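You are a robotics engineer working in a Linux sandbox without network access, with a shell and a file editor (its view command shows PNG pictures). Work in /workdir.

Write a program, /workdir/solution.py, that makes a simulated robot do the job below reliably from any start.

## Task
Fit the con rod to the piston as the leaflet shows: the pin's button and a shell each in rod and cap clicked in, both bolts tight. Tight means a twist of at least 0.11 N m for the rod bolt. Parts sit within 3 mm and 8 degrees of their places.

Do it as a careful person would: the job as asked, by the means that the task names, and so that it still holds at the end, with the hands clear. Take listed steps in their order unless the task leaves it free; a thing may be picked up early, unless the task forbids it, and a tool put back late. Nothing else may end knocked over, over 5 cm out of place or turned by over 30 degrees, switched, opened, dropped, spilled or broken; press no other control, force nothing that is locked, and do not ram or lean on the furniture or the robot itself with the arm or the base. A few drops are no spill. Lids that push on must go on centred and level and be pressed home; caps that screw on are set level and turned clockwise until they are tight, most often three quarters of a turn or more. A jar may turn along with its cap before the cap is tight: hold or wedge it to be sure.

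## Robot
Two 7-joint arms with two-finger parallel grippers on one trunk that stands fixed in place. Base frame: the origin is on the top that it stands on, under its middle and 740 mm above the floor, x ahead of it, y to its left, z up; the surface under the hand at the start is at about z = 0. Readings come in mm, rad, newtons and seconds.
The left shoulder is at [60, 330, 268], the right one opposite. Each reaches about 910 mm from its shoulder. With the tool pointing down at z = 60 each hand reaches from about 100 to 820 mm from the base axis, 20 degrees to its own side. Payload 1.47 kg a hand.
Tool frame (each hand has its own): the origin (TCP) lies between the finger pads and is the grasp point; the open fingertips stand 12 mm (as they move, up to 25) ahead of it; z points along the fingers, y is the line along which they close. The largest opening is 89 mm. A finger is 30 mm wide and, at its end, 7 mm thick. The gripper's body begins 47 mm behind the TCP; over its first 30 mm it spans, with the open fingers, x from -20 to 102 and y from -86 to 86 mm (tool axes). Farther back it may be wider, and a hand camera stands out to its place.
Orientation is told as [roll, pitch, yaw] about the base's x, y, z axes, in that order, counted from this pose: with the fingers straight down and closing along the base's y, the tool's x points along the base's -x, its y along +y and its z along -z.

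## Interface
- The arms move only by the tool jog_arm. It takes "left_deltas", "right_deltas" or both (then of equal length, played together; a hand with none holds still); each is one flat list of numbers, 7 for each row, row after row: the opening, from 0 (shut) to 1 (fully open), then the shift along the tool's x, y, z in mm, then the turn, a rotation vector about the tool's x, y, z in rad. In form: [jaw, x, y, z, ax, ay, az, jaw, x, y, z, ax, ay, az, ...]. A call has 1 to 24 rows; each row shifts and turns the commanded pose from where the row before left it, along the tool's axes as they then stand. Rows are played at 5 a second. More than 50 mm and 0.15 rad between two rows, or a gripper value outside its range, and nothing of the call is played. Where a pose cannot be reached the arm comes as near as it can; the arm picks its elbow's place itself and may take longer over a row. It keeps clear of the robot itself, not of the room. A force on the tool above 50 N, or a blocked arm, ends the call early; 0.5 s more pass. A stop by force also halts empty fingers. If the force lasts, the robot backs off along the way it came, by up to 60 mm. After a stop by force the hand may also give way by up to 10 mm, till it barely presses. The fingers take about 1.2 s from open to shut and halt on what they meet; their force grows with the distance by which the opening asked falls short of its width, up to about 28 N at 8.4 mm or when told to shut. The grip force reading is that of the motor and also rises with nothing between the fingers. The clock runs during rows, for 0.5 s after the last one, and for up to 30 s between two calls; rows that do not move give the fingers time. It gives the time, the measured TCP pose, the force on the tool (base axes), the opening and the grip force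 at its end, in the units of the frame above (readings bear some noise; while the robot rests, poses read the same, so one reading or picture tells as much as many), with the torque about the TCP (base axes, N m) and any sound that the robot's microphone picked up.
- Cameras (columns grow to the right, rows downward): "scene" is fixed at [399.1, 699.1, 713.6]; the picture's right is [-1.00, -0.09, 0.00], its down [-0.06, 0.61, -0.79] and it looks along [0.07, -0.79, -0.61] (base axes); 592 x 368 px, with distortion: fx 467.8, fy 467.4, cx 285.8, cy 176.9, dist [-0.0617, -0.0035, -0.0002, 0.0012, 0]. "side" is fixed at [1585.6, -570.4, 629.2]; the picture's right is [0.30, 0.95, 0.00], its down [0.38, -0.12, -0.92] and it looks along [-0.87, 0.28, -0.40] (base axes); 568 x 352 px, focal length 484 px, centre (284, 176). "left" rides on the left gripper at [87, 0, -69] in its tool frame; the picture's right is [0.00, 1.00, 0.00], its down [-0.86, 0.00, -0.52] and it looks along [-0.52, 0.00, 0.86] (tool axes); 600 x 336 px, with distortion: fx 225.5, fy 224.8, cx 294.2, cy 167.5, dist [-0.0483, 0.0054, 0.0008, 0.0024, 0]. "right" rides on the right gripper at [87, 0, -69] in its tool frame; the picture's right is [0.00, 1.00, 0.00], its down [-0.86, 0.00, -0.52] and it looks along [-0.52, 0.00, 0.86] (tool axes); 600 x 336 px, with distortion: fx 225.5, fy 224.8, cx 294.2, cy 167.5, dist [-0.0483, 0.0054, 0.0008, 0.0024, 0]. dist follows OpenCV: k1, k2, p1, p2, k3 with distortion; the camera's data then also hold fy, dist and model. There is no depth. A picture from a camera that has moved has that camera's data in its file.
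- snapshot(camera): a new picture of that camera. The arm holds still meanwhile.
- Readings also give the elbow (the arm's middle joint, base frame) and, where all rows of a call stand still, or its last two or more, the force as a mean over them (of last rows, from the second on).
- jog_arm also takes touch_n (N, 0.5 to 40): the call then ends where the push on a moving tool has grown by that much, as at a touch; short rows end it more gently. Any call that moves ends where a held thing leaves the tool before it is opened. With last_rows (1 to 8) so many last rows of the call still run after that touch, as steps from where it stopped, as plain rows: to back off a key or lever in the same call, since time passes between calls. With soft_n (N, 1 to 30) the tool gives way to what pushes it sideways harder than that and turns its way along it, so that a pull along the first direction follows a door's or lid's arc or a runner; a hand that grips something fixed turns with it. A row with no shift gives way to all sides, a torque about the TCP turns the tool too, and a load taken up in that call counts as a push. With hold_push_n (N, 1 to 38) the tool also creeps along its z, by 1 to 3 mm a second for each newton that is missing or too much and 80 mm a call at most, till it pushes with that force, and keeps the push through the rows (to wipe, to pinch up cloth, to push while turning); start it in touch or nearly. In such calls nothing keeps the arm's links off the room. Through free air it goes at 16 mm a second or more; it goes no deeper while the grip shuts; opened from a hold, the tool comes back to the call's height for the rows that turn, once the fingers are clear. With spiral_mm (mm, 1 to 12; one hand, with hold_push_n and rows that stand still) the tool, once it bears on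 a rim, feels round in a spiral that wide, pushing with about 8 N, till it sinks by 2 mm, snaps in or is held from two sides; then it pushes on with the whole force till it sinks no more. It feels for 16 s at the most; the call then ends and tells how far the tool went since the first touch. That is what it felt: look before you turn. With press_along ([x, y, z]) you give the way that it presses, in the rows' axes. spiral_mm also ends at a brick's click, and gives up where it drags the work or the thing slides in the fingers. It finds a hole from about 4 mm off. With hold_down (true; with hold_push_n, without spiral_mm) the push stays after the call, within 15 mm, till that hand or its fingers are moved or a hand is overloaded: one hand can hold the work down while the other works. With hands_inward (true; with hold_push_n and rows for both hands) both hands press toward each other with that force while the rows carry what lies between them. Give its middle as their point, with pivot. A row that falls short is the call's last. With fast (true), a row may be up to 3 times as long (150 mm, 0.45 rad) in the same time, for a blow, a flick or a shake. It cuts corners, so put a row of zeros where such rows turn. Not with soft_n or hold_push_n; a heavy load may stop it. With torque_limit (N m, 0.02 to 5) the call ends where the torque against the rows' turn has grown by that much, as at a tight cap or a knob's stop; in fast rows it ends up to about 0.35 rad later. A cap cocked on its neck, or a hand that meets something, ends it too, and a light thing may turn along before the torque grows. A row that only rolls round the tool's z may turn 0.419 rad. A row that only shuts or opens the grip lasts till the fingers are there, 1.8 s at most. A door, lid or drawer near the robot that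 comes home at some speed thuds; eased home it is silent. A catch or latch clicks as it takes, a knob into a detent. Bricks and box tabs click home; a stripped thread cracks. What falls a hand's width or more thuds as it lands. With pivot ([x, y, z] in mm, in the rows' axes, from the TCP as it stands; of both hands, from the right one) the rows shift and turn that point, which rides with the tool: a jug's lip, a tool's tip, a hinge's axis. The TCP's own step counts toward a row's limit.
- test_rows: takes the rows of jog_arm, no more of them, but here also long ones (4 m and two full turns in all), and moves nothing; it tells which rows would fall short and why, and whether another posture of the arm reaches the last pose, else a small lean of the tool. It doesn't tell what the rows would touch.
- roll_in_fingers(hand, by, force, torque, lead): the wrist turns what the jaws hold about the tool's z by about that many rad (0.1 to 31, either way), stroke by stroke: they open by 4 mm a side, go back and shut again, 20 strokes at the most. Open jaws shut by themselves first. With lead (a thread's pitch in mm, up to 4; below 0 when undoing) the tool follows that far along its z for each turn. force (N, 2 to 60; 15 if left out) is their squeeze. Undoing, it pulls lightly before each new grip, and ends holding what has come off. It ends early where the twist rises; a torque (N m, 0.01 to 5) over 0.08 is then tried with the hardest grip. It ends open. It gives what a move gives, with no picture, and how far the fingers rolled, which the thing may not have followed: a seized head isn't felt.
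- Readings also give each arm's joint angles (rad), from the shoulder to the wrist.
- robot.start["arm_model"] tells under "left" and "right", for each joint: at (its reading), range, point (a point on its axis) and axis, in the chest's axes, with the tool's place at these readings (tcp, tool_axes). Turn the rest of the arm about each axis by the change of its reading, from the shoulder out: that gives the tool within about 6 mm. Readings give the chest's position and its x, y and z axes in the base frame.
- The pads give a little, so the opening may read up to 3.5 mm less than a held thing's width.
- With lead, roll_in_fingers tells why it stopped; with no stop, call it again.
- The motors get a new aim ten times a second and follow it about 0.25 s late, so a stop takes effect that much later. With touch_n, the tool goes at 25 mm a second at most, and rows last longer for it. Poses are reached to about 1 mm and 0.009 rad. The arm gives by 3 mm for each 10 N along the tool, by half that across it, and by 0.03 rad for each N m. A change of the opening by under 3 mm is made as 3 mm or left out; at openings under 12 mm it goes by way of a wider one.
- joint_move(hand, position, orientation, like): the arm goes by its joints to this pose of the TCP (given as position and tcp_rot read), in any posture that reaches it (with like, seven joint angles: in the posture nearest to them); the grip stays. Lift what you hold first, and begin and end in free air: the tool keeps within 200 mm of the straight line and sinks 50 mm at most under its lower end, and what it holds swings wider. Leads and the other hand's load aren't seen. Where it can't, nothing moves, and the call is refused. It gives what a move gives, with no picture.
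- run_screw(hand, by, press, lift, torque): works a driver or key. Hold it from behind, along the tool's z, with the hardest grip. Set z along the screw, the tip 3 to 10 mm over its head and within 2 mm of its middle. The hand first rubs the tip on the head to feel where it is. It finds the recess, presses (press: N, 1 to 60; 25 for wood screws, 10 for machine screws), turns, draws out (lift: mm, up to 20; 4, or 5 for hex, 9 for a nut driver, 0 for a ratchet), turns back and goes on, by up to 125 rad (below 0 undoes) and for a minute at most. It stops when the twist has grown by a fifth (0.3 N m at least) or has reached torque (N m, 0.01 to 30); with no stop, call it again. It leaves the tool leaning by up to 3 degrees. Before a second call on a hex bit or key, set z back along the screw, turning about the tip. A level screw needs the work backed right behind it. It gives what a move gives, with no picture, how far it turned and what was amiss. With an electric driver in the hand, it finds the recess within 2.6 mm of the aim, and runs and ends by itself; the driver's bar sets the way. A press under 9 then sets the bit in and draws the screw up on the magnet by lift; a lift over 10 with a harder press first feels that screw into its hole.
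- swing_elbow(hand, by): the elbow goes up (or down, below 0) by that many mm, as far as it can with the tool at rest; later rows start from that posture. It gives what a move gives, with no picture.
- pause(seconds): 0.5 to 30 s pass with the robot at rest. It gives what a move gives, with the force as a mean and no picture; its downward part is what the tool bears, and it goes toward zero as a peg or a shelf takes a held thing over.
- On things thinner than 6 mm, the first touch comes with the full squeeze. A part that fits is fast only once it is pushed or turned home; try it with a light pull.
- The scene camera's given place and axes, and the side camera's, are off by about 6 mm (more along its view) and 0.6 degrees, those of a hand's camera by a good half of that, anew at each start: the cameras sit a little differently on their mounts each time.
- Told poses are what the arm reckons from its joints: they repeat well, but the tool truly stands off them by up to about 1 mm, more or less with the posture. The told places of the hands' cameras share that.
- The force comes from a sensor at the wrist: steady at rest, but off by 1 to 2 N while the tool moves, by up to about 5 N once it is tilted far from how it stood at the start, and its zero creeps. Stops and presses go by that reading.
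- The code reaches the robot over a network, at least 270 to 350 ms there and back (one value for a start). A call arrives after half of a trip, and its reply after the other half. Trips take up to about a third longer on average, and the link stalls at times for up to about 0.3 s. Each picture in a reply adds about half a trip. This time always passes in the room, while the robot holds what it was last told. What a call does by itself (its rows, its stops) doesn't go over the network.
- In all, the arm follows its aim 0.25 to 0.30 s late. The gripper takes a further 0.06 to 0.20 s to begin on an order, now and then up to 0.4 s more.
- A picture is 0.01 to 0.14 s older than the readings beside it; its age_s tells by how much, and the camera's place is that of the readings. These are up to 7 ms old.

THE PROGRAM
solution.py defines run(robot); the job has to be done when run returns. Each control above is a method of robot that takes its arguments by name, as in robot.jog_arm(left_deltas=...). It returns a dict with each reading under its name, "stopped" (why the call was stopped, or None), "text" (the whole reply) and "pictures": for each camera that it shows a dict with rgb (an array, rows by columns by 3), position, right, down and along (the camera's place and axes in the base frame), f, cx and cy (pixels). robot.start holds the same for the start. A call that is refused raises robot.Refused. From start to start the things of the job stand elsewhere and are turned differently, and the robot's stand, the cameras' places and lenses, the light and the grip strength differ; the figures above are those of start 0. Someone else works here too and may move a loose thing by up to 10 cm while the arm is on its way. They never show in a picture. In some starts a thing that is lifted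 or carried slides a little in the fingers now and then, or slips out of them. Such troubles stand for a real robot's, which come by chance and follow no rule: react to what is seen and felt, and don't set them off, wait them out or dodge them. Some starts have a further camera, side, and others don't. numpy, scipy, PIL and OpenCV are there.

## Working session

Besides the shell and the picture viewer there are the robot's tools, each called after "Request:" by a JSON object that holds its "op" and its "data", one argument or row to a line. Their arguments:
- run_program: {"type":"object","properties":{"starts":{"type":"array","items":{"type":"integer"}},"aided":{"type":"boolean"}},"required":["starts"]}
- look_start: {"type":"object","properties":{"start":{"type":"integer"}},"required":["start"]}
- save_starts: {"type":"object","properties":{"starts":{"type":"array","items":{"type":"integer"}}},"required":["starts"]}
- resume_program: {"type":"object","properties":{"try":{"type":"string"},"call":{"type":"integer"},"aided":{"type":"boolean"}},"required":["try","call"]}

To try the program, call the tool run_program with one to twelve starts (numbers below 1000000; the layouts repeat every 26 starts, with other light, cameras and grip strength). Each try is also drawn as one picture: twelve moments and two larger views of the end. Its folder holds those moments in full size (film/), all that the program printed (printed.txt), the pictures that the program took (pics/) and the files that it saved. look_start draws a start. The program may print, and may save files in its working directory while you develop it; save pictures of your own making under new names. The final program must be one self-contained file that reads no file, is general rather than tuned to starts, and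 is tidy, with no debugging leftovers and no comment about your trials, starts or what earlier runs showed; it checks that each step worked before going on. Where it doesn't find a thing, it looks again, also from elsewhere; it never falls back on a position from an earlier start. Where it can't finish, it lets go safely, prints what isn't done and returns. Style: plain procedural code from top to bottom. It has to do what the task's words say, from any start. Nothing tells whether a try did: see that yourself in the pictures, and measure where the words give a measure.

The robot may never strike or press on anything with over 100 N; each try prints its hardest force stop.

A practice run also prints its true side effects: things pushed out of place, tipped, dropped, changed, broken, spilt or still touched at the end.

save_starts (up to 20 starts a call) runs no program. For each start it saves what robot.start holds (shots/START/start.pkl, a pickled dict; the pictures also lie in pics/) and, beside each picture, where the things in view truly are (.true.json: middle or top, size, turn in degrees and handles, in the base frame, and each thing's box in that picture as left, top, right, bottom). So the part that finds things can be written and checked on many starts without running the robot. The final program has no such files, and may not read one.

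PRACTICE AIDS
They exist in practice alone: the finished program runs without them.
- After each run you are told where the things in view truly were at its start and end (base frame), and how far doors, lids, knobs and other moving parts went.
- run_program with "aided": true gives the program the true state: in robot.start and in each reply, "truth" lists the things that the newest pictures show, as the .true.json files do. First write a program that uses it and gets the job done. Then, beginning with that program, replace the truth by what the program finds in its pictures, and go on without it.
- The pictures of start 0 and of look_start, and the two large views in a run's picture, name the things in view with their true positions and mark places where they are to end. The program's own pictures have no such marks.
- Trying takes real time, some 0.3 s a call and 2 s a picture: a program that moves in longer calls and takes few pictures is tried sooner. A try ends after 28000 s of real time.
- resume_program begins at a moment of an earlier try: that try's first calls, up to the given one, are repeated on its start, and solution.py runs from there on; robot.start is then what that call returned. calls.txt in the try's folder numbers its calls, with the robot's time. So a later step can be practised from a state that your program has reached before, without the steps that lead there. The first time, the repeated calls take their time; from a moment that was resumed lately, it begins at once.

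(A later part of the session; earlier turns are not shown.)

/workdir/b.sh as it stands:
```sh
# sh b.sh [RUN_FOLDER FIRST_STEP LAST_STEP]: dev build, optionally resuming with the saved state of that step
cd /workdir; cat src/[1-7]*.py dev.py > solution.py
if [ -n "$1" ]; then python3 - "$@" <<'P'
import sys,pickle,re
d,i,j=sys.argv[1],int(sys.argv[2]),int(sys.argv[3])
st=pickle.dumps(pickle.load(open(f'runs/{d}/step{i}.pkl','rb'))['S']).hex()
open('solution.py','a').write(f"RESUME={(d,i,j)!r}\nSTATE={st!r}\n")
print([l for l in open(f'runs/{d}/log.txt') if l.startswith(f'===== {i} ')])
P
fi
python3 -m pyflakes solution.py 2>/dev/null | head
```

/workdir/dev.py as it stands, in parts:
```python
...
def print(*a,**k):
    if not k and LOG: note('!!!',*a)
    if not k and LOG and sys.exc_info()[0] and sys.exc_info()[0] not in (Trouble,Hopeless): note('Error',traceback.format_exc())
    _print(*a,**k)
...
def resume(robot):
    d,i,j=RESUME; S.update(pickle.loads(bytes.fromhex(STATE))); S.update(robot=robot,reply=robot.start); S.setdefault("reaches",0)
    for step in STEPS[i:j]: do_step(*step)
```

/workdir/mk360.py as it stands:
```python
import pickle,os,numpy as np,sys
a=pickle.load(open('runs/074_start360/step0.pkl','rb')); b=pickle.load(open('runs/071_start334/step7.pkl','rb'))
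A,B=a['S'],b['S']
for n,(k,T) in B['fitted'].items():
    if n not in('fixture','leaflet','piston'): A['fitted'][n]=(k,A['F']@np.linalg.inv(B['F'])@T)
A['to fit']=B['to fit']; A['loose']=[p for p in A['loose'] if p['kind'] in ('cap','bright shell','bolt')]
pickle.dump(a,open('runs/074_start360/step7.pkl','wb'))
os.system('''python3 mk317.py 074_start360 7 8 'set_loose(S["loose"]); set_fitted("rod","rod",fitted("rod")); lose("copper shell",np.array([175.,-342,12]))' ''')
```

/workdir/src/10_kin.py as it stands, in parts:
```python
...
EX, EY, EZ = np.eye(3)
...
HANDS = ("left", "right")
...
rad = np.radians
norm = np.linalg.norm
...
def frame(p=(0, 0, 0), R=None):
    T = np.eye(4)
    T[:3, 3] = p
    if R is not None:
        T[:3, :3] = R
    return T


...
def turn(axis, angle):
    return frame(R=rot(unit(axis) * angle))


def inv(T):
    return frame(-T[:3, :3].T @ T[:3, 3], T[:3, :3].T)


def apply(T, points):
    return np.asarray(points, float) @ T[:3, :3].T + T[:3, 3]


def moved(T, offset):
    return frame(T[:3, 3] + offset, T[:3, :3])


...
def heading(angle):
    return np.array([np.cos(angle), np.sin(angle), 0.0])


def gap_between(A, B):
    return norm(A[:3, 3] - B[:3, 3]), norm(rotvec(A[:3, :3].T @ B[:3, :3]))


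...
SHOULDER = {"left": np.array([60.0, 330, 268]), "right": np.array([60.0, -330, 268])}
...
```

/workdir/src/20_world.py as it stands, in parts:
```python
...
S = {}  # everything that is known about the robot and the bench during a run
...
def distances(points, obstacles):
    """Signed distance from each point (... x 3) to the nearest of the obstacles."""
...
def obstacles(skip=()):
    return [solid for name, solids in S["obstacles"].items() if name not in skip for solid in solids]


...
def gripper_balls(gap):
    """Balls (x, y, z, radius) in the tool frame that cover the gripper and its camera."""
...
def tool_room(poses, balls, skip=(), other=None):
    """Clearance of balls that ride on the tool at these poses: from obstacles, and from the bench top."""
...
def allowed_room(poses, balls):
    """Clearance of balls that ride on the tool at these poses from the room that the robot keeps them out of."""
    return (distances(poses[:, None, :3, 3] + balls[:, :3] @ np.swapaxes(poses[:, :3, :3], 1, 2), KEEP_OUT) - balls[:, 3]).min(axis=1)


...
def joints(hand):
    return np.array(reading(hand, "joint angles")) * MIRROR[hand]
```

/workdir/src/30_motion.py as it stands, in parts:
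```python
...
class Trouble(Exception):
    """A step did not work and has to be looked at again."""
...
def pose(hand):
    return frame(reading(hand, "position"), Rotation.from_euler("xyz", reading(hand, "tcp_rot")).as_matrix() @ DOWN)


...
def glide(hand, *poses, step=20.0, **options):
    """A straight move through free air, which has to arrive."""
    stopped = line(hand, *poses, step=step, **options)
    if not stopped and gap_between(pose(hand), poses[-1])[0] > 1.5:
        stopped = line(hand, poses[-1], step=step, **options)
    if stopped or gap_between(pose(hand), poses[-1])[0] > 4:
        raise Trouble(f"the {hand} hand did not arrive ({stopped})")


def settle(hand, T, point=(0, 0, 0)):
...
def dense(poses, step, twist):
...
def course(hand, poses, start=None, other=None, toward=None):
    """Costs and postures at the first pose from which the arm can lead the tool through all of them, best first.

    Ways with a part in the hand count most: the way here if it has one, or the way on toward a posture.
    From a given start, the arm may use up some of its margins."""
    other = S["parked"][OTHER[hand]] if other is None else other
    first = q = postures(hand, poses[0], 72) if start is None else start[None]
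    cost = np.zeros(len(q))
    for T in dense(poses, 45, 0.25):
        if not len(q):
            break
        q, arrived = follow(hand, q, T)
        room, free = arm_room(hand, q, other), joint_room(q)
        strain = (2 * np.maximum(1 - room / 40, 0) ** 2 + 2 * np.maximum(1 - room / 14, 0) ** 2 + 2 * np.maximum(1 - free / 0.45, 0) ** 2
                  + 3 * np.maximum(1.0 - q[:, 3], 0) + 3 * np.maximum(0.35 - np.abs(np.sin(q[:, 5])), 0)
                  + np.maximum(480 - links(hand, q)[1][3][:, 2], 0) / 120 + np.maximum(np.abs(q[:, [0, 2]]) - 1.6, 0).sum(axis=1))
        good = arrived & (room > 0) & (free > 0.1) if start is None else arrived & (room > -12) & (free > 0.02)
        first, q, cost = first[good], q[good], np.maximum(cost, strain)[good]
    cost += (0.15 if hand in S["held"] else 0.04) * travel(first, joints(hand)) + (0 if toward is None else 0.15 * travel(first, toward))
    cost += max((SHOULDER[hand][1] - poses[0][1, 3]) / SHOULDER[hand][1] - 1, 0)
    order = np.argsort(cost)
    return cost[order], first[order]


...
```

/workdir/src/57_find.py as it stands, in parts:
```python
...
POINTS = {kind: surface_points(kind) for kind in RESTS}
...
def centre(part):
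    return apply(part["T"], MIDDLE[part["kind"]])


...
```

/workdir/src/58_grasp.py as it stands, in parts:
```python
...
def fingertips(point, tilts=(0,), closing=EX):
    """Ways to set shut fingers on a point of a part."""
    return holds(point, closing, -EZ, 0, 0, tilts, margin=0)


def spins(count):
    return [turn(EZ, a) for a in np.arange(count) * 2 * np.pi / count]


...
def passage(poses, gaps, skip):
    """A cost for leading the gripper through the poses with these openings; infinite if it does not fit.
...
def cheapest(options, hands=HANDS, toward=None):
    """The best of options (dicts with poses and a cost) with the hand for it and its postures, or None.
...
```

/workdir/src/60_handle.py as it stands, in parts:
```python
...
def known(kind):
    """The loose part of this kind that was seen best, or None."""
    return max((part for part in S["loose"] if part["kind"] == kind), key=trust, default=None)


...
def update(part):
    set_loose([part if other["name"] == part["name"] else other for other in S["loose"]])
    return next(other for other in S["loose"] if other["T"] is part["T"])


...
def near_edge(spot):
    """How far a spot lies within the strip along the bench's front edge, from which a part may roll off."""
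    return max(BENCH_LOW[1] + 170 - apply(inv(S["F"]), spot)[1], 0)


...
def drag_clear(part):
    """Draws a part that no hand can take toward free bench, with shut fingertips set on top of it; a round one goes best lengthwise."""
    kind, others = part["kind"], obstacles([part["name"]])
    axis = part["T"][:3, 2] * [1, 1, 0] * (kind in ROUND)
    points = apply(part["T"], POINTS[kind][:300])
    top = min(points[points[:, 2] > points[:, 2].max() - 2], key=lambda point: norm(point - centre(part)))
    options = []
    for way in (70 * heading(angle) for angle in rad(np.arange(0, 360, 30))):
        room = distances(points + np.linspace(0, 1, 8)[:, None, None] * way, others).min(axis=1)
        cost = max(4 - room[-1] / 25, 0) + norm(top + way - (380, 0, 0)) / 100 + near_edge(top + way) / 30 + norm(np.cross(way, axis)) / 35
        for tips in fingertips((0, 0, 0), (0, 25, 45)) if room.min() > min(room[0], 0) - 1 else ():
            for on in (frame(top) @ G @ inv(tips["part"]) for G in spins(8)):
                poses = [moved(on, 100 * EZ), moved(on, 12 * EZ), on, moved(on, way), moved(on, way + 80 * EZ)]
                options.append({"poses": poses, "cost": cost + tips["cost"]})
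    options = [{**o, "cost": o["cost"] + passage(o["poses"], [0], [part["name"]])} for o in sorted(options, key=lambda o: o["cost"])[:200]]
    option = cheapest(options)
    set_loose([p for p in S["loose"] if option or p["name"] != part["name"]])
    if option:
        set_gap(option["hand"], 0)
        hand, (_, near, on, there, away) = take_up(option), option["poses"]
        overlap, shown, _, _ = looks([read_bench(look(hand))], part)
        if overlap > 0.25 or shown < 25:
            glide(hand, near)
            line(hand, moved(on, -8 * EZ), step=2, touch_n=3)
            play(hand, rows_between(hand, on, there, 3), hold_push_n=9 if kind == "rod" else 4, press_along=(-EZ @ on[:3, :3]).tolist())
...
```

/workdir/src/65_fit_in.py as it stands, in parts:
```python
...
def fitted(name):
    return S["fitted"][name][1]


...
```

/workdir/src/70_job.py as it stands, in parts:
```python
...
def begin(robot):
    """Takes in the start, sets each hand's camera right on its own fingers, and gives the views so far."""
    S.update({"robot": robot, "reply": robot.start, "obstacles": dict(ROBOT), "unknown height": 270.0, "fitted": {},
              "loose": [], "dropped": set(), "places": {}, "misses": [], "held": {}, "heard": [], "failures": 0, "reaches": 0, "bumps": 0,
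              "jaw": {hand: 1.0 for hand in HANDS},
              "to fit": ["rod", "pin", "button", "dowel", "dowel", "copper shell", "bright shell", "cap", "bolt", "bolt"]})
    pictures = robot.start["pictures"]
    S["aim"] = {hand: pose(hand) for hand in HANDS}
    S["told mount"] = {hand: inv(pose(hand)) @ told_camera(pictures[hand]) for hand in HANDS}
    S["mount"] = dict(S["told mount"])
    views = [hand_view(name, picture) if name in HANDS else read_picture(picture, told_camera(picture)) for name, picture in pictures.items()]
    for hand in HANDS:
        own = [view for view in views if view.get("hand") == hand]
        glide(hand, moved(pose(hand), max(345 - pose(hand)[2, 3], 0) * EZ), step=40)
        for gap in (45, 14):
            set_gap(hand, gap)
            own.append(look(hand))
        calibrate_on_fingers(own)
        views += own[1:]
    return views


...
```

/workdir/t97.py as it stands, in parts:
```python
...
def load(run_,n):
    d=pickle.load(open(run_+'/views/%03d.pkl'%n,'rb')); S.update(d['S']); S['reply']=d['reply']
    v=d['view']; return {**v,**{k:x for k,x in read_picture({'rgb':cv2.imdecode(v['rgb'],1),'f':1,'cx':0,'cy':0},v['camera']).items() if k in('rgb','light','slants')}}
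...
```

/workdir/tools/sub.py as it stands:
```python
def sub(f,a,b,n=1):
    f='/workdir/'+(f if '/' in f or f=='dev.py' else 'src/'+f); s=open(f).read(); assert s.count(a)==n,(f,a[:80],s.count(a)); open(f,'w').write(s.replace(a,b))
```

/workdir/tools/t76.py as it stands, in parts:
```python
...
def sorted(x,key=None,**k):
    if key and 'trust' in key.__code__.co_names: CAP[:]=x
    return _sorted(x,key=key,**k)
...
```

```bash
cd /workdir && cat > t98.py <<'P'
import pickle,sys,time,glob
exec(''.join(open(f).read() for f in sorted(glob.glob('src/[1-7]*.py'))))
np.set_printoptions(precision=2,suppress=True,linewidth=170)
d=pickle.load(open('runs/075_start360/views/181.pkl','rb')); S.update(d['S']); S['reply']=d['reply']; S['failures']=0
part=known('copper shell'); print(centre(part),part['rest'],S['obstacles'].keys())
print('tool',d['view']['tool'].round(2), joints('right'))
print('leaflet corners',apply(fitted('leaflet'),np.array([(x,y,z) for x in(-210,210) for y,z in((-96,0),(96,0),(58,264))])))
kind, others = part["kind"], obstacles([part["name"]])
points = apply(part["T"], POINTS[kind][:300])
top = min(points[points[:, 2] > points[:, 2].max() - 2], key=lambda point: norm(point - centre(part)))
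print(top)
for tilt in (0,15,25,35,45,60):
  for az in range(0,360,30):
    res=[]
    for tips in fingertips((0,0,0),(tilt,)):
      on=frame(top)@turn(EZ,rad(az))@inv(tips['part'])
      poses=[moved(on,100*EZ),moved(on,12*EZ),on]
      c=passage(poses,[0],[part['name']])
      st=np.array(dense(poses,12,.1)); b=gripper_balls(0)
      res.append('%s %.1f al%.0f ob%.0f '%(on[:3,2].round(1).tolist()[:2],c,allowed_room(st,b).min(),tool_room(st,b[b[:,3]>=5])[0].min())+(' '.join('%s%.1f'%(h[0],(list(course(h,poses)[0])+[np.inf])[0]) for h in HANDS) if c<np.inf else ''))
    if any(' r' in r for r in res): print(tilt,az,' | '.join(res))
P
python3 t98.py
```

```text
[ 175.73 -338.73   12.38] 0 dict_keys(['mast', 'left pedestal', 'right pedestal', 'posts', 'piston', 'holders', 'wall', 'cartons', 'leaflet', 'rod', 'loose bolt 0', 'loose cap 0', 'loose bolt 1', 'loose bright shell 0', 'loose copper shell 0'])
tool [[   0.64    0.71   -0.3   161.9 ]
 [   0.64   -0.71   -0.3  -319.9 ]
 [  -0.42    0.     -0.91  150.7 ]
 [   0.      0.      0.      1.  ]] [ 1.99  0.95 -2.03  2.73 -2.69 -1.22  1.77]
leaflet corners [[ 556.41 -665.13    0.  ]
 [ 406.82 -785.49    0.  ]
 [ 436.43 -761.67  264.  ]
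 [ 293.13 -337.89    0.  ]
 [ 143.54 -458.25    0.  ]
 [ 173.14 -434.43  264.  ]]
[ 163.41 -318.65   23.12]
25 120 [-0.4, -0.2] 2.0 al0 ob30 linf r1.1 | [-0.4, -0.2] inf al-33 ob-9 
25 150 [-0.2, -0.4] 1.8 al1 ob28 linf r1.6 | [-0.2, -0.4] inf al-9 ob15 
35 90 [-0.6, 0.0] 1.7 al2 ob5 linf r0.6 | [-0.6, 0.0] inf al-14 ob9 
35 120 [-0.5, -0.3] 1.5 al2 ob30 linf r0.8 | [-0.5, -0.3] inf al-13 ob11 
35 150 [-0.3, -0.5] 0.5 al9 ob34 linf r3.0 | [-0.3, -0.5] inf al-3 ob21 
45 120 [-0.6, -0.4] 1.0 al5 ob29 linf r0.8 | [-0.6, -0.4] 1.0 al5 ob30 linf r2.1
45 150 [-0.4, -0.6] 0.3 al10 ob32 linf r1.0 | [-0.4, -0.6] 0.4 al9 ob32 linf r1.5
60 120 [-0.8, -0.4] inf al10 ob27  | [-0.8, -0.4] 0.3 al10 ob28 linf rinf
60 150 [-0.4, -0.8] inf al13 ob30  | [-0.4, -0.8] 0.1 al13 ob30 linf rinf
```

```bash
cd /workdir && python3 - <<'P'
exec(open('tools/sub.py').read())
sub('60_handle.py','''    options = []
    for way in (70 * heading(angle) for angle in rad(np.arange(0, 360, 30))):
        room = distances(points + np.linspace(0, 1, 8)[:, None, None] * way, others).min(axis=1)
        cost = max(4 - room[-1] / 25, 0) + norm(top + way - (380, 0, 0)) / 100 + near_edge(top + way) / 30 + norm(np.cross(way, axis)) / 35
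        for tips in fingertips((0, 0, 0), (0, 25, 45)) if room.min() > min(room[0], 0) - 1 else ():
            for on in (frame(top) @ G @ inv(tips["part"]) for G in spins(8)):
                poses = [moved(on, 100 * EZ), moved(on, 12 * EZ), on, moved(on, way), moved(on, way + 80 * EZ)]
                options.append({"poses": poses, "cost": cost + tips["cost"]})
    options = [{**o, "cost": o["cost"] + passage(o["poses"], [0], [part["name"]])} for o in sorted(options, key=lambda o: o["cost"])[:200]]
    option = cheapest(options)
''','''    touches = [(tips["cost"], frame(top) @ G @ inv(tips["part"])) for tips in fingertips((0, 0, 0), (0, 25, 45)) for G in spins(12)]
    touches = [(cost, passage([moved(on, 100 * EZ), on], [0], [part["name"]]), on) for cost, on in touches]
    options = []
    for way in (70 * heading(angle) for angle in rad(np.arange(0, 360, 30))):
        room = distances(points + np.linspace(0, 1, 8)[:, None, None] * way, others).min(axis=1)
        cost = max(4 - room[-1] / 25, 0) + norm(top + way - (380, 0, 0)) / 100 + near_edge(top + way) / 30 + norm(np.cross(way, axis)) / 35
        for tilted, tight, on in touches if room.min() > min(room[0], 0) - 1 else ():
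            poses = [moved(on, 100 * EZ), moved(on, 12 * EZ), on, moved(on, way), moved(on, way + 80 * EZ)]
            options.append({"poses": poses, "cost": cost + tilted + tight})
    options = sorted((o for o in options if o["cost"] < np.inf), key=lambda o: o["cost"])[:200]
    option = cheapest([{**o, "cost": o["cost"] + passage(o["poses"][2:], [0], [part["name"]]) / 2} for o in options])
''')
sub('30_motion.py','''    if stopped or gap_between(pose(hand), poses[-1])[0] > 4:
        raise Trouble(f"the {hand} hand did not arrive ({stopped})")
''','''    if stopped or gap_between(pose(hand), poses[-1])[0] > 4:
        S["not reached"][hand].append(poses[-1])
        raise Trouble(f"the {hand} hand did not arrive ({stopped or 'out of reach'})")
''')
sub('30_motion.py','''    From a given start, the arm may use up some of its margins."""''','''    From a given start, the arm may use up some of its margins. Poses that it has failed to reach count against a way."""''')
sub('30_motion.py','''    cost += max((SHOULDER[hand][1] - poses[0][1, 3]) / SHOULDER[hand][1] - 1, 0)
''','''    cost += max((SHOULDER[hand][1] - poses[0][1, 3]) / SHOULDER[hand][1] - 1, 0)
    cost += 1.5 * sum(any(np.all(np.less(gap_between(T, failed), (15, 0.2))) for T in poses) for failed in S["not reached"][hand])
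''')
sub('70_job.py','''              "jaw": {hand: 1.0 for hand in HANDS},''','''              "jaw": {hand: 1.0 for hand in HANDS}, "not reached": {hand: [] for hand in HANDS},''')
P
sed -i 's/S.setdefault("reaches",0)$/S.setdefault("not reached",{h:[] for h in HANDS}); S.setdefault("reaches",0)/' dev.py; tail -2 dev.py | cut -c1-220; grep -n "least > 3\|+ 2.5\|> 4" src/*.py | cut -c1-160; python3 mk360.py
```

```text
    d,i,j=RESUME; S.update(pickle.loads(bytes.fromhex(STATE))); S.update(robot=robot,reply=robot.start); S.setdefault("not reached",{h:[] for h in HANDS}); S.setdefault("reaches",0)
    for step in STEPS[i:j]: do_step(*step)
src/30_motion.py:91:    if stopped or gap_between(pose(hand), poses[-1])[0] > 4:
src/58_grasp.py:86:    return 1.5 * max(1 - near.min() / 6, 0) ** 2 + 2.5 * max(1 - wide / 18, 0) ** 2 if wide > 1.5 else np.inf
src/60_handle.py:307:        way = free_way(kind, seat) if least > 3 else None
src/60_handle.py:308:        if not way or way["cost"] + 2.5 >= least:
src/60_handle.py:343:            if not option or option["cost"] - option["later"] > 4.5:
src/65_fit_in.py:204:        if pose(hand)[2, 3] > down[2, 3] + 2.5:
src/65_fit_in.py:206:        if pose(hand)[2, 3] < down[2, 3] + 2.5:
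src/65_fit_in.py:231:    if line(hand, grasp, step=4, touch_n=5) or abs(set_gap(hand, 0) - hold["width"] + 1) > 4:
src/70_job.py:71:    if there + 2.5 < here:
src/70_job.py:114:    if "bright shell" not in S["fitted"] and (find("cap")["rest"] or free_way("bright shell", in_cap())["cost"] > 4):
[]
```

Request:
{"op": "resume_program", "data": {
  "try": "073_start360",
  "call": 674,
  "aided": true
}}

```text
start 360: the program ran to its end; ended at 1584 s after 133 calls; force stops 0; side effects: none; picture: runs/076_start360/film.png
truly, at the start (base frame, mm): con rod middle [569.0, -136.0, 12.0], turned 52.0 degrees; gudgeon pin middle [241.0, 70.0, 26.0], turned 135.0 degrees; rod cap middle [461.0, -277.0, 17.0], turned 2.0 degrees; ring dowel middle [281.0, 56.0, 8.0], turned 54.0 degrees; ring dowel middle [320.0, 165.0, 8.0], turned 159.0 degrees; pin button middle [-42.0, 75.0, 10.0], turned -115.0 degrees; copper bearing shell middle [704.0, -242.0, 13.0], turned 67.0 degrees; bright bearing shell middle [431.0, -186.0, 13.0], turned 34.0 degrees; rod bolt middle [442.0, 72.0, 6.0], turned 71.0 degrees; rod bolt middle [102.0, 120.0, 6.0], turned 133.0 degrees; slipper piston middle [311.0, -113.0, 45.0], turned 135.0 degrees; leaflet middle [349.0, -561.0, 133.0], turned 129.0 degrees
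truly, at the end (base frame, mm): con rod middle [311.0, -113.0, 115.0], turned -45.0 degrees; rod cap middle [461.0, -277.0, 17.0], turned 2.0 degrees; ring dowel middle [335.0, -137.0, 196.0], turned 4.0 degrees; ring dowel middle [287.0, -89.0, 196.0], turned 116.0 degrees; pin button middle [333.0, -90.0, 54.0], turned 136.0 degrees; copper bearing shell middle [311.0, -113.0, 181.0], turned 134.0 degrees; bright bearing shell middle [431.0, -186.0, 13.0], turned 34.0 degrees; rod bolt middle [442.0, 72.0, 6.0], turned 71.0 degrees; rod bolt middle [102.0, 120.0, 6.0], turned 133.0 degrees; slipper piston middle [311.0, -113.0, 45.0], turned 136.0 degrees
the shell in the rod: the copper shell lay where no hand could take it; trying again
the shell in the rod: the right hand did not arrive (out of reach); trying again
the shell in the rod: the copper shell lay where no hand could take it; trying again
the shell in the rod: the copper shell lies otherwise than it seemed; trying again
the shell in the rod: the copper shell lay where no hand could take it; trying again
the shell in the rod: the copper shell is out of this posture's reach; trying again
```

```bash
cd /workdir && sh b.sh && cp -r src src_bak_076
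```

```text
(no output)
```

Request:
{"op": "run_program", "data": {
  "starts": [375,377,379,380,381,382,383,384,385,386,387,389],
  "aided": true
}}

```text
start 375: the program ran to its end; ended at 261 s after 128 calls; force stops 0; side effects: none; picture: runs/077_start375/film.png
truly, at the start (base frame, mm): con rod middle [163.0, -22.0, 12.0], turned 177.0 degrees; gudgeon pin middle [130.0, -429.0, 26.0], turned -90.0 degrees; rod cap middle [316.0, -219.0, 17.0], turned 109.0 degrees; ring dowel middle [27.0, -530.0, 8.0], turned -118.0 degrees; ring dowel middle [191.0, -606.0, 8.0], turned -100.0 degrees; pin button middle [286.0, -645.0, 10.0], turned 150.0 degrees; copper bearing shell middle [297.0, 17.0, 13.0], turned 23.0 degrees; bright bearing shell middle [219.0, 105.0, 13.0], turned -79.0 degrees; rod bolt middle [321.0, -406.0, 6.0], turned 91.0 degrees; rod bolt middle [410.0, -397.0, 6.0], turned 71.0 degrees; leaflet middle [532.0, -86.0, 133.0], turned -110.0 degrees; slipper piston middle [210.0, -250.0, 45.0], turned -90.0 degrees
truly, at the end (base frame, mm): con rod middle [210.0, -250.0, 115.0], turned -90.0 degrees; gudgeon pin middle [130.0, -429.0, 26.0], turned -90.0 degrees; rod cap middle [316.0, -219.0, 17.0], turned 109.0 degrees; ring dowel middle [27.0, -530.0, 8.0], turned -118.0 degrees; ring dowel middle [191.0, -606.0, 8.0], turned -100.0 degrees; pin button middle [286.0, -645.0, 10.0], turned 150.0 degrees; copper bearing shell middle [297.0, 17.0, 13.0], turned 23.0 degrees; bright bearing shell middle [219.0, 105.0, 13.0], turned -79.0 degrees; rod bolt middle [321.0, -406.0, 6.0], turned 91.0 degrees; rod bolt middle [410.0, -397.0, 6.0], turned 71.0 degrees
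Stopped: the rod has left the fingers while it was turned. Not done: getting at the piston's bore, the pin, the pin's button, setting the piston as it stood, the first dowel, the second dowel, the shell in the rod, the shell in the cap, the cap on the rod, the first bolt, the second bolt, tightening the first bolt, tightening the second bolt

start 377: the program ran to its end; ended at 1389 s after 624 calls; force stops 0; side effects: none; picture: runs/077_start377/film.png
truly, at the start (base frame, mm): con rod middle [666.0, -241.0, 12.0], turned 31.0 degrees; gudgeon pin middle [312.0, 0.0, 26.0], turned 135.0 degrees; rod cap middle [377.0, -348.0, 17.0], turned -173.0 degrees; pin button middle [312.0, -99.0, 9.0], turned -96.0 degrees; copper bearing shell middle [784.0, -334.0, 13.0], turned -167.0 degrees; bright bearing shell middle [452.0, -84.0, 13.0], turned -42.0 degrees; rod bolt middle [157.0, -139.0, 6.0], turned 91.0 degrees; rod bolt middle [279.0, 174.0, 6.0], turned 159.0 degrees; leaflet middle [323.0, -609.0, 133.0], turned 114.0 degrees; slipper piston middle [382.0, -184.0, 45.0], turned 135.0 degrees
truly, at the end (base frame, mm): con rod middle [381.0, -184.0, 115.0], turned -45.0 degrees; gudgeon pin middle [382.0, -184.0, 53.0], turned 135.0 degrees; rod cap middle [381.0, -184.0, 211.0], turned 135.0 degrees; pin button middle [404.0, -161.0, 54.0], turned 135.0 degrees; copper bearing shell middle [381.0, -184.0, 181.0], turned 135.0 degrees; bright bearing shell middle [381.0, -184.0, 207.0], turned -45.0 degrees; rod bolt middle [405.0, -208.0, 211.0], turned -136.0 degrees; rod bolt middle [357.0, -159.0, 211.0], turned 43.0 degrees; leaflet middle [323.0, -609.0, 133.0], turned 114.0 degrees
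the shell in the rod: the copper shell is not where it was; trying again
the shell in the rod: the copper shell is not where it was; trying again
The rod is fitted to the piston.

start 379: the program ran to its end; ended at 1495 s after 630 calls; force stops 0; side effects: none; picture: runs/077_start379/film.png
truly, at the start (base frame, mm): con rod middle [70.0, 151.0, 12.0], turned 151.0 degrees; gudgeon pin middle [80.0, -179.0, 26.0], turned -90.0 degrees; rod cap middle [265.0, -110.0, 17.0], turned 63.0 degrees; ring dowel middle [115.0, -128.0, 8.0], turned -86.0 degrees; ring dowel middle [160.0, -161.0, 8.0], turned 74.0 degrees; pin button middle [153.0, -272.0, 10.0], turned -86.0 degrees; copper bearing shell middle [274.0, 68.0, 13.0], turned -160.0 degrees; bright bearing shell middle [285.0, 372.0, 13.0], turned 178.0 degrees; rod bolt middle [304.0, -24.0, 6.0], turned 95.0 degrees; rod bolt middle [42.0, -113.0, 6.0], turned 147.0 degrees; leaflet middle [456.0, 341.0, 133.0], turned -85.0 degrees; slipper piston middle [160.0, 0.0, 45.0], turned -90.0 degrees
truly, at the end (base frame, mm): con rod middle [160.0, 0.0, 115.0], turned -89.0 degrees; gudgeon pin middle [160.0, 0.0, 53.0], turned 89.0 degrees; rod cap middle [160.0, 0.0, 211.0], turned -89.0 degrees; pin button middle [128.0, 0.0, 54.0], turned -91.0 degrees; copper bearing shell middle [160.0, 0.0, 181.0], turned -89.0 degrees; bright bearing shell middle [160.0, 0.0, 207.0], turned -90.0 degrees; rod bolt middle [159.0, 34.0, 211.0], turned -31.0 degrees; rod bolt middle [160.0, -34.0, 211.0], turned -60.0 degrees
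The rod is fitted to the piston.

start 380: the program ran to its end; ended at 1524 s after 675 calls; force stops 0; side effects: none; picture: runs/077_start380/film.png
truly, at the start (base frame, mm): con rod middle [650.0, -245.0, 12.0], turned 11.0 degrees; gudgeon pin middle [312.0, 0.0, 26.0], turned 135.0 degrees; rod cap middle [462.0, -333.0, 17.0], turned -38.0 degrees; ring dowel middle [514.0, -21.0, 8.0], turned 128.0 degrees; ring dowel middle [375.0, 72.0, 8.0], turned 172.0 degrees; pin button middle [340.0, -53.0, 10.0], turned -163.0 degrees; copper bearing shell middle [678.0, -428.0, 13.0], turned -19.0 degrees; bright bearing shell middle [506.0, -196.0, 13.0], turned 37.0 degrees; rod bolt middle [124.0, -233.0, 7.0], turned 18.0 degrees; rod bolt middle [300.0, -268.0, 6.0], turned -153.0 degrees; leaflet middle [288.0, -600.0, 133.0], turned 151.0 degrees; slipper piston middle [382.0, -184.0, 45.0], turned 135.0 degrees
truly, at the end (base frame, mm): con rod middle [382.0, -184.0, 115.0], turned -46.0 degrees; gudgeon pin middle [381.0, -184.0, 53.0], turned 135.0 degrees; rod cap middle [382.0, -184.0, 211.0], turned -46.0 degrees; pin button middle [404.0, -161.0, 54.0], turned -45.0 degrees; copper bearing shell middle [382.0, -184.0, 181.0], turned -44.0 degrees; bright bearing shell middle [382.0, -184.0, 207.0], turned -46.0 degrees; rod bolt middle [358.0, -159.0, 211.0], turned 21.0 degrees; rod bolt middle [405.0, -208.0, 211.0], turned -138.0 degrees; leaflet middle [288.0, -600.0, 133.0], turned 151.0 degrees
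the shell in the rod: the copper shell is not where it was; trying again
the second bolt: the bolt lay where no hand could take it; trying again
the second bolt: the bolt lies otherwise than it seemed; trying again
the second bolt: the bolt lay where no hand could take it; trying again
The rod is fitted to the piston.

start 381: the program ran to its end; ended at 1510 s after 662 calls; force stops 0; side effects: none; picture: runs/077_start381/film.png
truly, at the start (base frame, mm): con rod middle [694.0, -422.0, 12.0], turned 48.0 degrees; gudgeon pin middle [382.0, -71.0, 26.0], turned 135.0 degrees; rod cap middle [540.0, -387.0, 17.0], turned -170.0 degrees; ring dowel middle [202.0, -180.0, 8.0], turned 149.0 degrees; ring dowel middle [210.0, 110.0, 8.0], turned 34.0 degrees; pin button middle [285.0, 93.0, 10.0], turned -36.0 degrees; copper bearing shell middle [660.0, -578.0, 13.0], turned -56.0 degrees; bright bearing shell middle [487.0, -496.0, 13.0], turned -131.0 degrees; rod bolt middle [483.0, -86.0, 6.0], turned 139.0 degrees; rod bolt middle [128.0, -61.0, 6.0], turned -111.0 degrees; leaflet middle [392.0, -663.0, 133.0], turned 133.0 degrees; slipper piston middle [453.0, -255.0, 45.0], turned 135.0 degrees
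truly, at the end (base frame, mm): con rod middle [452.0, -254.0, 115.0], turned 134.0 degrees; gudgeon pin middle [453.0, -254.0, 53.0], turned 135.0 degrees; rod cap middle [452.0, -255.0, 211.0], turned 135.0 degrees; ring dowel middle [429.0, -230.0, 196.0], turned -163.0 degrees; ring dowel middle [476.0, -279.0, 196.0], turned -43.0 degrees; pin button middle [476.0, -231.0, 54.0], turned 135.0 degrees; copper bearing shell middle [452.0, -254.0, 181.0], turned -46.0 degrees; bright bearing shell middle [452.0, -255.0, 207.0], turned 135.0 degrees; rod bolt middle [429.0, -230.0, 211.0], turned 102.0 degrees; rod bolt middle [476.0, -279.0, 211.0], turned 122.0 degrees; leaflet middle [392.0, -663.0, 133.0], turned 133.0 degrees
the pin: the pin has left the fingers; trying again
the pin: the pin is not where it was; trying again
the first bolt: the bolt has left the fingers; trying again
the first bolt: the bolt has left the fingers; trying again
The rod is fitted to the piston.

start 382: the program ran to its end; ended at 1566 s after 669 calls; force stops 1, the hardest at 50 N; side effects: none; picture: runs/077_start382/film.png
truly, at the start (base frame, mm): con rod middle [689.0, -272.0, 12.0], turned 56.0 degrees; gudgeon pin middle [382.0, -71.0, 26.0], turned 135.0 degrees; rod cap middle [647.0, -442.0, 17.0], turned 152.0 degrees; ring dowel middle [331.0, -338.0, 8.0], turned 112.0 degrees; ring dowel middle [331.0, -131.0, 8.0], turned -166.0 degrees; pin button middle [555.0, -332.0, 10.0], turned -107.0 degrees; copper bearing shell middle [674.0, -540.0, 17.0], turned 55.0 degrees; bright bearing shell middle [706.0, -599.0, 12.0], turned -174.0 degrees; rod bolt middle [360.0, -196.0, 6.0], turned 172.0 degrees; rod bolt middle [243.0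, 30.0, 6.0], turned 49.0 degrees; leaflet middle [439.0, -657.0, 133.0], turned 139.0 degrees; slipper piston middle [453.0, -255.0, 45.0], turned 135.0 degrees
truly, at the end (base frame, mm): con rod middle [452.0, -254.0, 115.0], turned 134.0 degrees; gudgeon pin middle [452.0, -255.0, 53.0], turned 135.0 degrees; rod cap middle [452.0, -254.0, 211.0], turned -45.0 degrees; ring dowel middle [429.0, -230.0, 196.0], turned 135.0 degrees; ring dowel middle [476.0, -279.0, 196.0], turned 173.0 degrees; pin button middle [475.0, -232.0, 54.0], turned 135.0 degrees; copper bearing shell middle [452.0, -254.0, 181.0], turned 134.0 degrees; bright bearing shell middle [452.0, -254.0, 207.0], turned -45.0 degrees; rod bolt middle [429.0, -230.0, 211.0], turned -121.0 degrees; rod bolt middle [476.0, -279.0, 211.0], turned 72.0 degrees; leaflet middle [439.0, -657.0, 133.0], turned 139.0 degrees
the second bolt: the bolt lay where no hand could take it; trying again
the second bolt: the bolt lay where no hand could take it; trying again
The rod is fitted to the piston.

start 383: the program ran to its end; ended at 1421 s after 604 calls; force stops 0; side effects: none; picture: runs/077_start383/film.png
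truly, at the start (base frame, mm): con rod middle [186.0, 184.0, 12.0], turned -159.0 degrees; gudgeon pin middle [130.0, -229.0, 26.0], turned -90.0 degrees; rod cap middle [352.0, -3.0, 17.0], turned -11.0 degrees; ring dowel middle [150.0, -401.0, 8.0], turned -124.0 degrees; ring dowel middle [296.0, -218.0, 8.0], turned -23.0 degrees; pin button middle [380.0, 67.0, 10.0], turned -57.0 degrees; copper bearing shell middle [103.0, 10.0, 13.0], turned -160.0 degrees; bright bearing shell middle [303.0, 126.0, 13.0], turned -102.0 degrees; rod bolt middle [427.0, -175.0, 6.0], turned -18.0 degrees; rod bolt middle [332.0, -289.0, 6.0], turned 89.0 degrees; leaflet middle [531.0, 211.0, 133.0], turned -85.0 degrees; slipper piston middle [210.0, -50.0, 45.0], turned -90.0 degrees; parts carton middle [630.0, -490.0, 35.0], turned -93.0 degrees
truly, at the end (base frame, mm): con rod middle [210.0, -50.0, 115.0], turned -90.0 degrees; gudgeon pin middle [210.0, -50.0, 54.0], turned 90.0 degrees; rod cap middle [210.0, -49.0, 211.0], turned -90.0 degrees; pin button middle [178.0, -50.0, 54.0], turned 90.0 degrees; copper bearing shell middle [210.0, -50.0, 181.0], turned -90.0 degrees; bright bearing shell middle [210.0, -49.0, 207.0], turned -90.0 degrees; rod bolt middle [210.0, -84.0, 211.0], turned -118.0 degrees; rod bolt middle [210.0, -16.0, 211.0], turned -91.0 degrees
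The rod is fitted to the piston.

start 384: the program ran to its end; ended at 1393 s after 618 calls; force stops 0; side effects: none; picture: runs/077_start384/film.png
truly, at the start (base frame, mm): con rod middle [712.0, -301.0, 12.0], turned 75.0 degrees; gudgeon pin middle [382.0, -71.0, 26.0], turned 135.0 degrees; rod cap middle [608.0, -207.0, 17.0], turned -170.0 degrees; ring dowel middle [463.0, -120.0, 8.0], turned -96.0 degrees; ring dowel middle [546.0, -135.0, 8.0], turned -47.0 degrees; pin button middle [539.0, -384.0, 10.0], turned -171.0 degrees; copper bearing shell middle [758.0, -501.0, 13.0], turned 174.0 degrees; bright bearing shell middle [524.0, -499.0, 13.0], turned -27.0 degrees; rod bolt middle [162.0, 39.0, 6.0], turned 123.0 degrees; rod bolt middle [308.0, -282.0, 6.0], turned 150.0 degrees; leaflet middle [457.0, -681.0, 133.0], turned 124.0 degrees; slipper piston middle [453.0, -255.0, 45.0], turned 135.0 degrees
truly, at the end (base frame, mm): con rod middle [453.0, -254.0, 115.0], turned 135.0 degrees; gudgeon pin middle [453.0, -254.0, 53.0], turned 134.0 degrees; rod cap middle [452.0, -254.0, 211.0], turned 135.0 degrees; ring dowel middle [477.0, -278.0, 196.0], turned -79.0 degrees; ring dowel middle [429.0, -230.0, 196.0], turned -28.0 degrees; pin button middle [476.0, -232.0, 54.0], turned 135.0 degrees; copper bearing shell middle [453.0, -254.0, 181.0], turned -45.0 degrees; bright bearing shell middle [452.0, -254.0, 207.0], turned -45.0 degrees; rod bolt middle [429.0, -230.0, 211.0], turned 126.0 degrees; rod bolt middle [477.0, -278.0, 211.0], turned -148.0 degrees
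the shell in the cap: the bright shell has left the fingers; trying again
the cap on the rod: the lined cap has left the fingers; trying again
The rod is fitted to the piston.

start 385: the program ran to its end; ended at 1497 s after 654 calls; force stops 0; side effects: none; picture: runs/077_start385/film.png
truly, at the start (base frame, mm): con rod middle [40.0, 494.0, 12.0], turned -157.0 degrees; gudgeon pin middle [130.0, 71.0, 26.0], turned -90.0 degrees; rod cap middle [324.0, 370.0, 17.0], turned 56.0 degrees; ring dowel middle [75.0, -47.0, 8.0], turned -147.0 degrees; ring dowel middle [342.0, 216.0, 8.0], turned 91.0 degrees; pin button middle [468.0, 114.0, 10.0], turned 16.0 degrees; copper bearing shell middle [242.0, 458.0, 13.0], turned 12.0 degrees; bright bearing shell middle [115.0, 764.0, 13.0], turned -116.0 degrees; rod bolt middle [16.0, 234.0, 6.0], turned -160.0 degrees; rod bolt middle [267.0, 122.0, 6.0], turned 131.0 degrees; slipper piston middle [210.0, 250.0, 45.0], turned -90.0 degrees; leaflet middle [562.0, 514.0, 133.0], turned -103.0 degrees; parts carton middle [630.0, -190.0, 35.0], turned -93.0 degrees
truly, at the end (base frame, mm): con rod middle [210.0, 250.0, 115.0], turned -90.0 degrees; rod cap middle [210.0, 250.0, 211.0], turned 90.0 degrees; pin button middle [178.0, 250.0, 54.0], turned 90.0 degrees; copper bearing shell middle [210.0, 250.0, 181.0], turned -90.0 degrees; bright bearing shell middle [210.0, 250.0, 207.0], turned 90.0 degrees; rod bolt middle [210.0, 216.0, 211.0], turned -131.0 degrees; rod bolt middle [210.0, 284.0, 211.0], turned -97.0 degrees
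the pin: the pin lies otherwise than it seemed; trying again
The rod is fitted to the piston.

start 386: the program ran to its end; ended at 1568 s after 681 calls; force stops 1, the hardest at 50 N; side effects: none; picture: runs/077_start386/film.png
truly, at the start (base frame, mm): con rod middle [569.0, -136.0, 12.0], turned 52.0 degrees; gudgeon pin middle [241.0, 70.0, 26.0], turned 135.0 degrees; rod cap middle [461.0, -277.0, 17.0], turned 2.0 degrees; ring dowel middle [281.0, 56.0, 8.0], turned 54.0 degrees; ring dowel middle [320.0, 165.0, 8.0], turned 159.0 degrees; pin button middle [-42.0, 75.0, 10.0], turned -115.0 degrees; copper bearing shell middle [704.0, -242.0, 13.0], turned 67.0 degrees; bright bearing shell middle [431.0, -186.0, 13.0], turned 34.0 degrees; rod bolt middle [442.0, 72.0, 6.0], turned 71.0 degrees; rod bolt middle [102.0, 120.0, 6.0], turned 133.0 degrees; leaflet middle [349.0, -561.0, 133.0], turned 129.0 degrees; slipper piston middle [311.0, -113.0, 45.0], turned 135.0 degrees
truly, at the end (base frame, mm): con rod middle [311.0, -113.0, 115.0], turned -46.0 degrees; gudgeon pin middle [311.0, -113.0, 53.0], turned 135.0 degrees; rod cap middle [311.0, -113.0, 211.0], turned -46.0 degrees; ring dowel middle [335.0, -137.0, 196.0], turned 6.0 degrees; ring dowel middle [287.0, -88.0, 196.0], turned 106.0 degrees; pin button middle [334.0, -91.0, 54.0], turned 135.0 degrees; copper bearing shell middle [311.0, -113.0, 181.0], turned 136.0 degrees; bright bearing shell middle [311.0, -113.0, 207.0], turned -46.0 degrees; rod bolt middle [335.0, -137.0, 211.0], turned -19.0 degrees; rod bolt middle [287.0, -89.0, 211.0], turned 103.0 degrees; leaflet middle [349.0, -561.0, 133.0], turned 129.0 degrees
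the rod in the piston: the rod has left the fingers; trying again
the pin's button: the button lay where no hand could take it; trying again
the first dowel: the dowel has left the fingers; trying again
The rod is fitted to the piston.

start 387: the program ran to its end; ended at 1970 s after 934 calls; force stops 0; side effects: none; picture: runs/077_start387/film.png
truly, at the start (base frame, mm): con rod middle [230.0, 545.0, 12.0], turned -178.0 degrees; gudgeon pin middle [130.0, 171.0, 26.0], turned -90.0 degrees; rod cap middle [106.0, 686.0, 17.0], turned -172.0 degrees; ring dowel middle [76.0, 95.0, 8.0], turned -113.0 degrees; ring dowel middle [123.0, 252.0, 8.0], turned -114.0 degrees; pin button middle [91.0, 458.0, 10.0], turned 49.0 degrees; copper bearing shell middle [318.0, 634.0, 13.0], turned 171.0 degrees; bright bearing shell middle [316.0, 222.0, 13.0], turned 23.0 degrees; rod bolt middle [235.0, 49.0, 8.0], turned 130.0 degrees; rod bolt middle [169.0, 214.0, 6.0], turned 127.0 degrees; parts carton middle [630.0, -90.0, 35.0], turned -93.0 degrees; slipper piston middle [210.0, 350.0, 45.0], turned -90.0 degrees
truly, at the end (base frame, mm): con rod middle [210.0, 350.0, 115.0], turned -90.0 degrees; gudgeon pin middle [210.0, 350.0, 53.0], turned -90.0 degrees; rod cap middle [210.0, 350.0, 211.0], turned 90.0 degrees; ring dowel middle [210.0, 316.0, 196.0], turned -102.0 degrees; ring dowel middle [210.0, 384.0, 196.0], turned 178.0 degrees; pin button middle [178.0, 350.0, 54.0], turned -90.0 degrees; copper bearing shell middle [210.0, 350.0, 181.0], turned -90.0 degrees; bright bearing shell middle [210.0, 350.0, 207.0], turned 90.0 degrees; rod bolt middle [210.0, 316.0, 211.0], turned -146.0 degrees; rod bolt middle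 [210.0, 384.0, 211.0], turned -72.0 degrees
the pin: the pin has left the fingers; trying again
the pin: the pin has left the fingers; trying again
the shell in the rod: the copper shell is not where it was; trying again
the shell in the cap: the bright shell has left the fingers; trying again
the cap on the rod: the lined cap has left the fingers; trying again
the cap on the rod: the lined cap has left the fingers; trying again
the cap on the rod: the lined cap has left the fingers; trying again
the second bolt: the bolt has left the fingers; trying again
The rod is fitted to the piston.

start 389: the program ran to its end; ended at 1464 s after 653 calls; force stops 0; side effects: none; picture: runs/077_start389/film.png
truly, at the start (base frame, mm): con rod middle [712.0, -304.0, 12.0], turned 42.0 degrees; gudgeon pin middle [382.0, -71.0, 26.0], turned 135.0 degrees; rod cap middle [317.0, -314.0, 17.0], turned 159.0 degrees; ring dowel middle [598.0, -183.0, 8.0], turned -88.0 degrees; ring dowel middle [515.0, -188.0, 8.0], turned 166.0 degrees; pin button middle [370.0, -137.0, 10.0], turned -148.0 degrees; copper bearing shell middle [754.0, -541.0, 13.0], turned 171.0 degrees; bright bearing shell middle [652.0, -596.0, 13.0], turned 167.0 degrees; rod bolt middle [358.0, -187.0, 6.0], turned 128.0 degrees; rod bolt middle [180.0, 4.0, 6.0], turned -47.0 degrees; leaflet middle [423.0, -645.0, 133.0], turned 147.0 degrees; slipper piston middle [453.0, -255.0, 45.0], turned 135.0 degrees
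truly, at the end (base frame, mm): con rod middle [452.0, -254.0, 115.0], turned 134.0 degrees; gudgeon pin middle [453.0, -254.0, 53.0], turned 135.0 degrees; rod cap middle [452.0, -254.0, 211.0], turned 134.0 degrees; ring dowel middle [476.0, -278.0, 196.0], turned -77.0 degrees; ring dowel middle [428.0, -230.0, 196.0], turned -178.0 degrees; pin button middle [476.0, -231.0, 54.0], turned 135.0 degrees; copper bearing shell middle [452.0, -254.0, 181.0], turned 134.0 degrees; bright bearing shell middle [452.0, -254.0, 207.0], turned -46.0 degrees; rod bolt middle [428.0, -230.0, 211.0], turned -144.0 degrees; rod bolt middle [476.0, -279.0, 211.0], turned 92.0 degrees; leaflet middle [423.0, -645.0, 133.0], turned 147.0 degrees
the first bolt: the bolt lay where no hand could take it; trying again
the second bolt: the bolt lay where no hand could take it; trying again
The rod is fitted to the piston.
```

```bash
cd /workdir && awk '/===== 1 /,0' runs/077_start375/log.txt | cut -c1-220 | head -40; python3 - <<'P'
import pickle,glob
for f in sorted(glob.glob('/workdir/runs/077_start375/views/*.pkl'))[-3:]:
    d=pickle.load(open(f,'rb')); print(f[-7:],[(t['name'],t['centre'],t.get('yaw'),t.get('tilt')) for t in d['truth'] or [] if t['name'] in('con rod','slipper piston')])
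P
grep -l "while it was turned" runs/*/printed.txt; grep -c "# turn_round" runs/0[4-7]*/log.txt | awk -F: '{s+=$2} END {print s}'
```

```text
===== 1 getting at the pistons bore call 103 301s
104 jog_a r r: 2 [209.7 -250.1 262.3] f [0.5 -0.2 -0.2] g 34.0  
105 joint r [344.4 -185.2 297.3] f [0.4 -0.6 0.2] g 34.0  dq 0.03
106 joint r [427.0 -114.8 408.2] f [1.2 -0.2 0.1] g 34.0  dq 0.01
107 joint r [419.1 -51.6 538.1] f [0.8 -0.7 0.3] g 34.0  dq 0.09
108 joint r [338.4 -8.8 618.3] f [1.0 -0.9 0.4] g 34.0  dq 0.03
109 joint r [239.6 0.8 613.8] f [1.3 -0.9 0.4] g 34.0  dq 0.03
110 joint r [181.1 -33.8 543.8] f [0.7 -1.0 0.1] g 34.0  dq 0.04
111 joint r [181.1 -120.1 462.7] f [0.5 -0.6 0.2] g 34.0  dq 0.03
112 joint r [209.9 -250.3 423.0] f [-0.3 0.3 -0.3] g 34.0  dq 0.05
113 joint r [209.9 -250.3 242.6] f [0.2 -0.4 0.1] g 34.0  dq 0.05
114 snapshot right
  # refresh [ 0.01 0.04 -0.26] pis: [0.1 -0.1 0.0 0.0 0.0 0.2] rod: [-0.4 0.0 193.9 -0.1 -0.1 -0.2] [-90.0 45.0] [0.67 0.67] 
115 jog_a r r: 4 [210.0 -250.1 200.1] f [0.0 -0.2 0.1] g 34.0  
116 jog_a r r: 5 touc: 5 [209.9 -250.0 182.1] f [0.2 0.2 -0.2] g 34.0  
117 jog_a r r: 2 [209.9 -250.0 182.2] f [0.2 0.1 0.1] g 24.1  
118 jog_a r r: 5 touc: 30 [209.6 -250.1 201.1] f [0.1 0.0 -0.2] g 24.8  
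119 jog_a r r: 1 touc: 30 [209.6 -250.3 200.0] f [0.2 -0.1 -0.3] g 0.0 stopped in row 1 right hand: the held thing left the tool; the commanded pose is now the measured one 
120 jog_a r r: 24 torq: 1.0 [209.7 -250.4 199.7] f [0.3 -0.2 0.0] g 0.0  
121 jog_a r r: 5 torq: 1.0 [209.6 -250.3 199.9] f [0.4 0.0 0.0] g 0.0  
122 jog_a r r: 5 [209.7 -251.1 259.8] f [-0.3 -0.1 -0.1] g 0.0  
!!! Stopped: the rod has left the fingers while it was turned. Not done: getting at the pistons bore the pin the pins button setting the piston as it stood the first dowel the second dowel the shell in the rod the shell 
123 joint r [304.2 -461.8 471.3] f [0.3 -0.3 0.0] g 0.0  dq 0.01
124 joint r [40.5 -726.8 641.7] f [0.1 0.5 -0.1] g 0.0  dq 0.00
125 joint r [66.7 -693.0 581.4] f [-0.1 0.1 0.5] g 0.0  dq 0.00
126 joint r [77.4 -657.1 526.0] f [0.1 -0.1 0.3] g 0.0  dq 0.01
127 joint r [74.1 -620.7 477.5] f [0.2 -0.2 0.1] g 0.0  dq 0.01
128 joint r [59.8 -589.8 437.8] f [0.5 -0.8 -0.1] g 0.0  dq 0.02
===== end 323s
077.pkl [('con rod', [319.0, -250.0, 175.0], -90.0, 2), ('slipper piston', [210.0, -250.0, 45.0], -90.0, 90)]
097.pkl [('con rod', [210.0, -250.0, 115.0], -90.0, 0), ('slipper piston', [210.0, -250.0, 45.0], -90.0, 90)]
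114.pkl [('con rod', [210.0, -250.0, 115.0], -90.0, 0), ('slipper piston', [210.0, -250.0, 45.0], -90.0, 90)]
runs/077_start375/printed.txt
57
```

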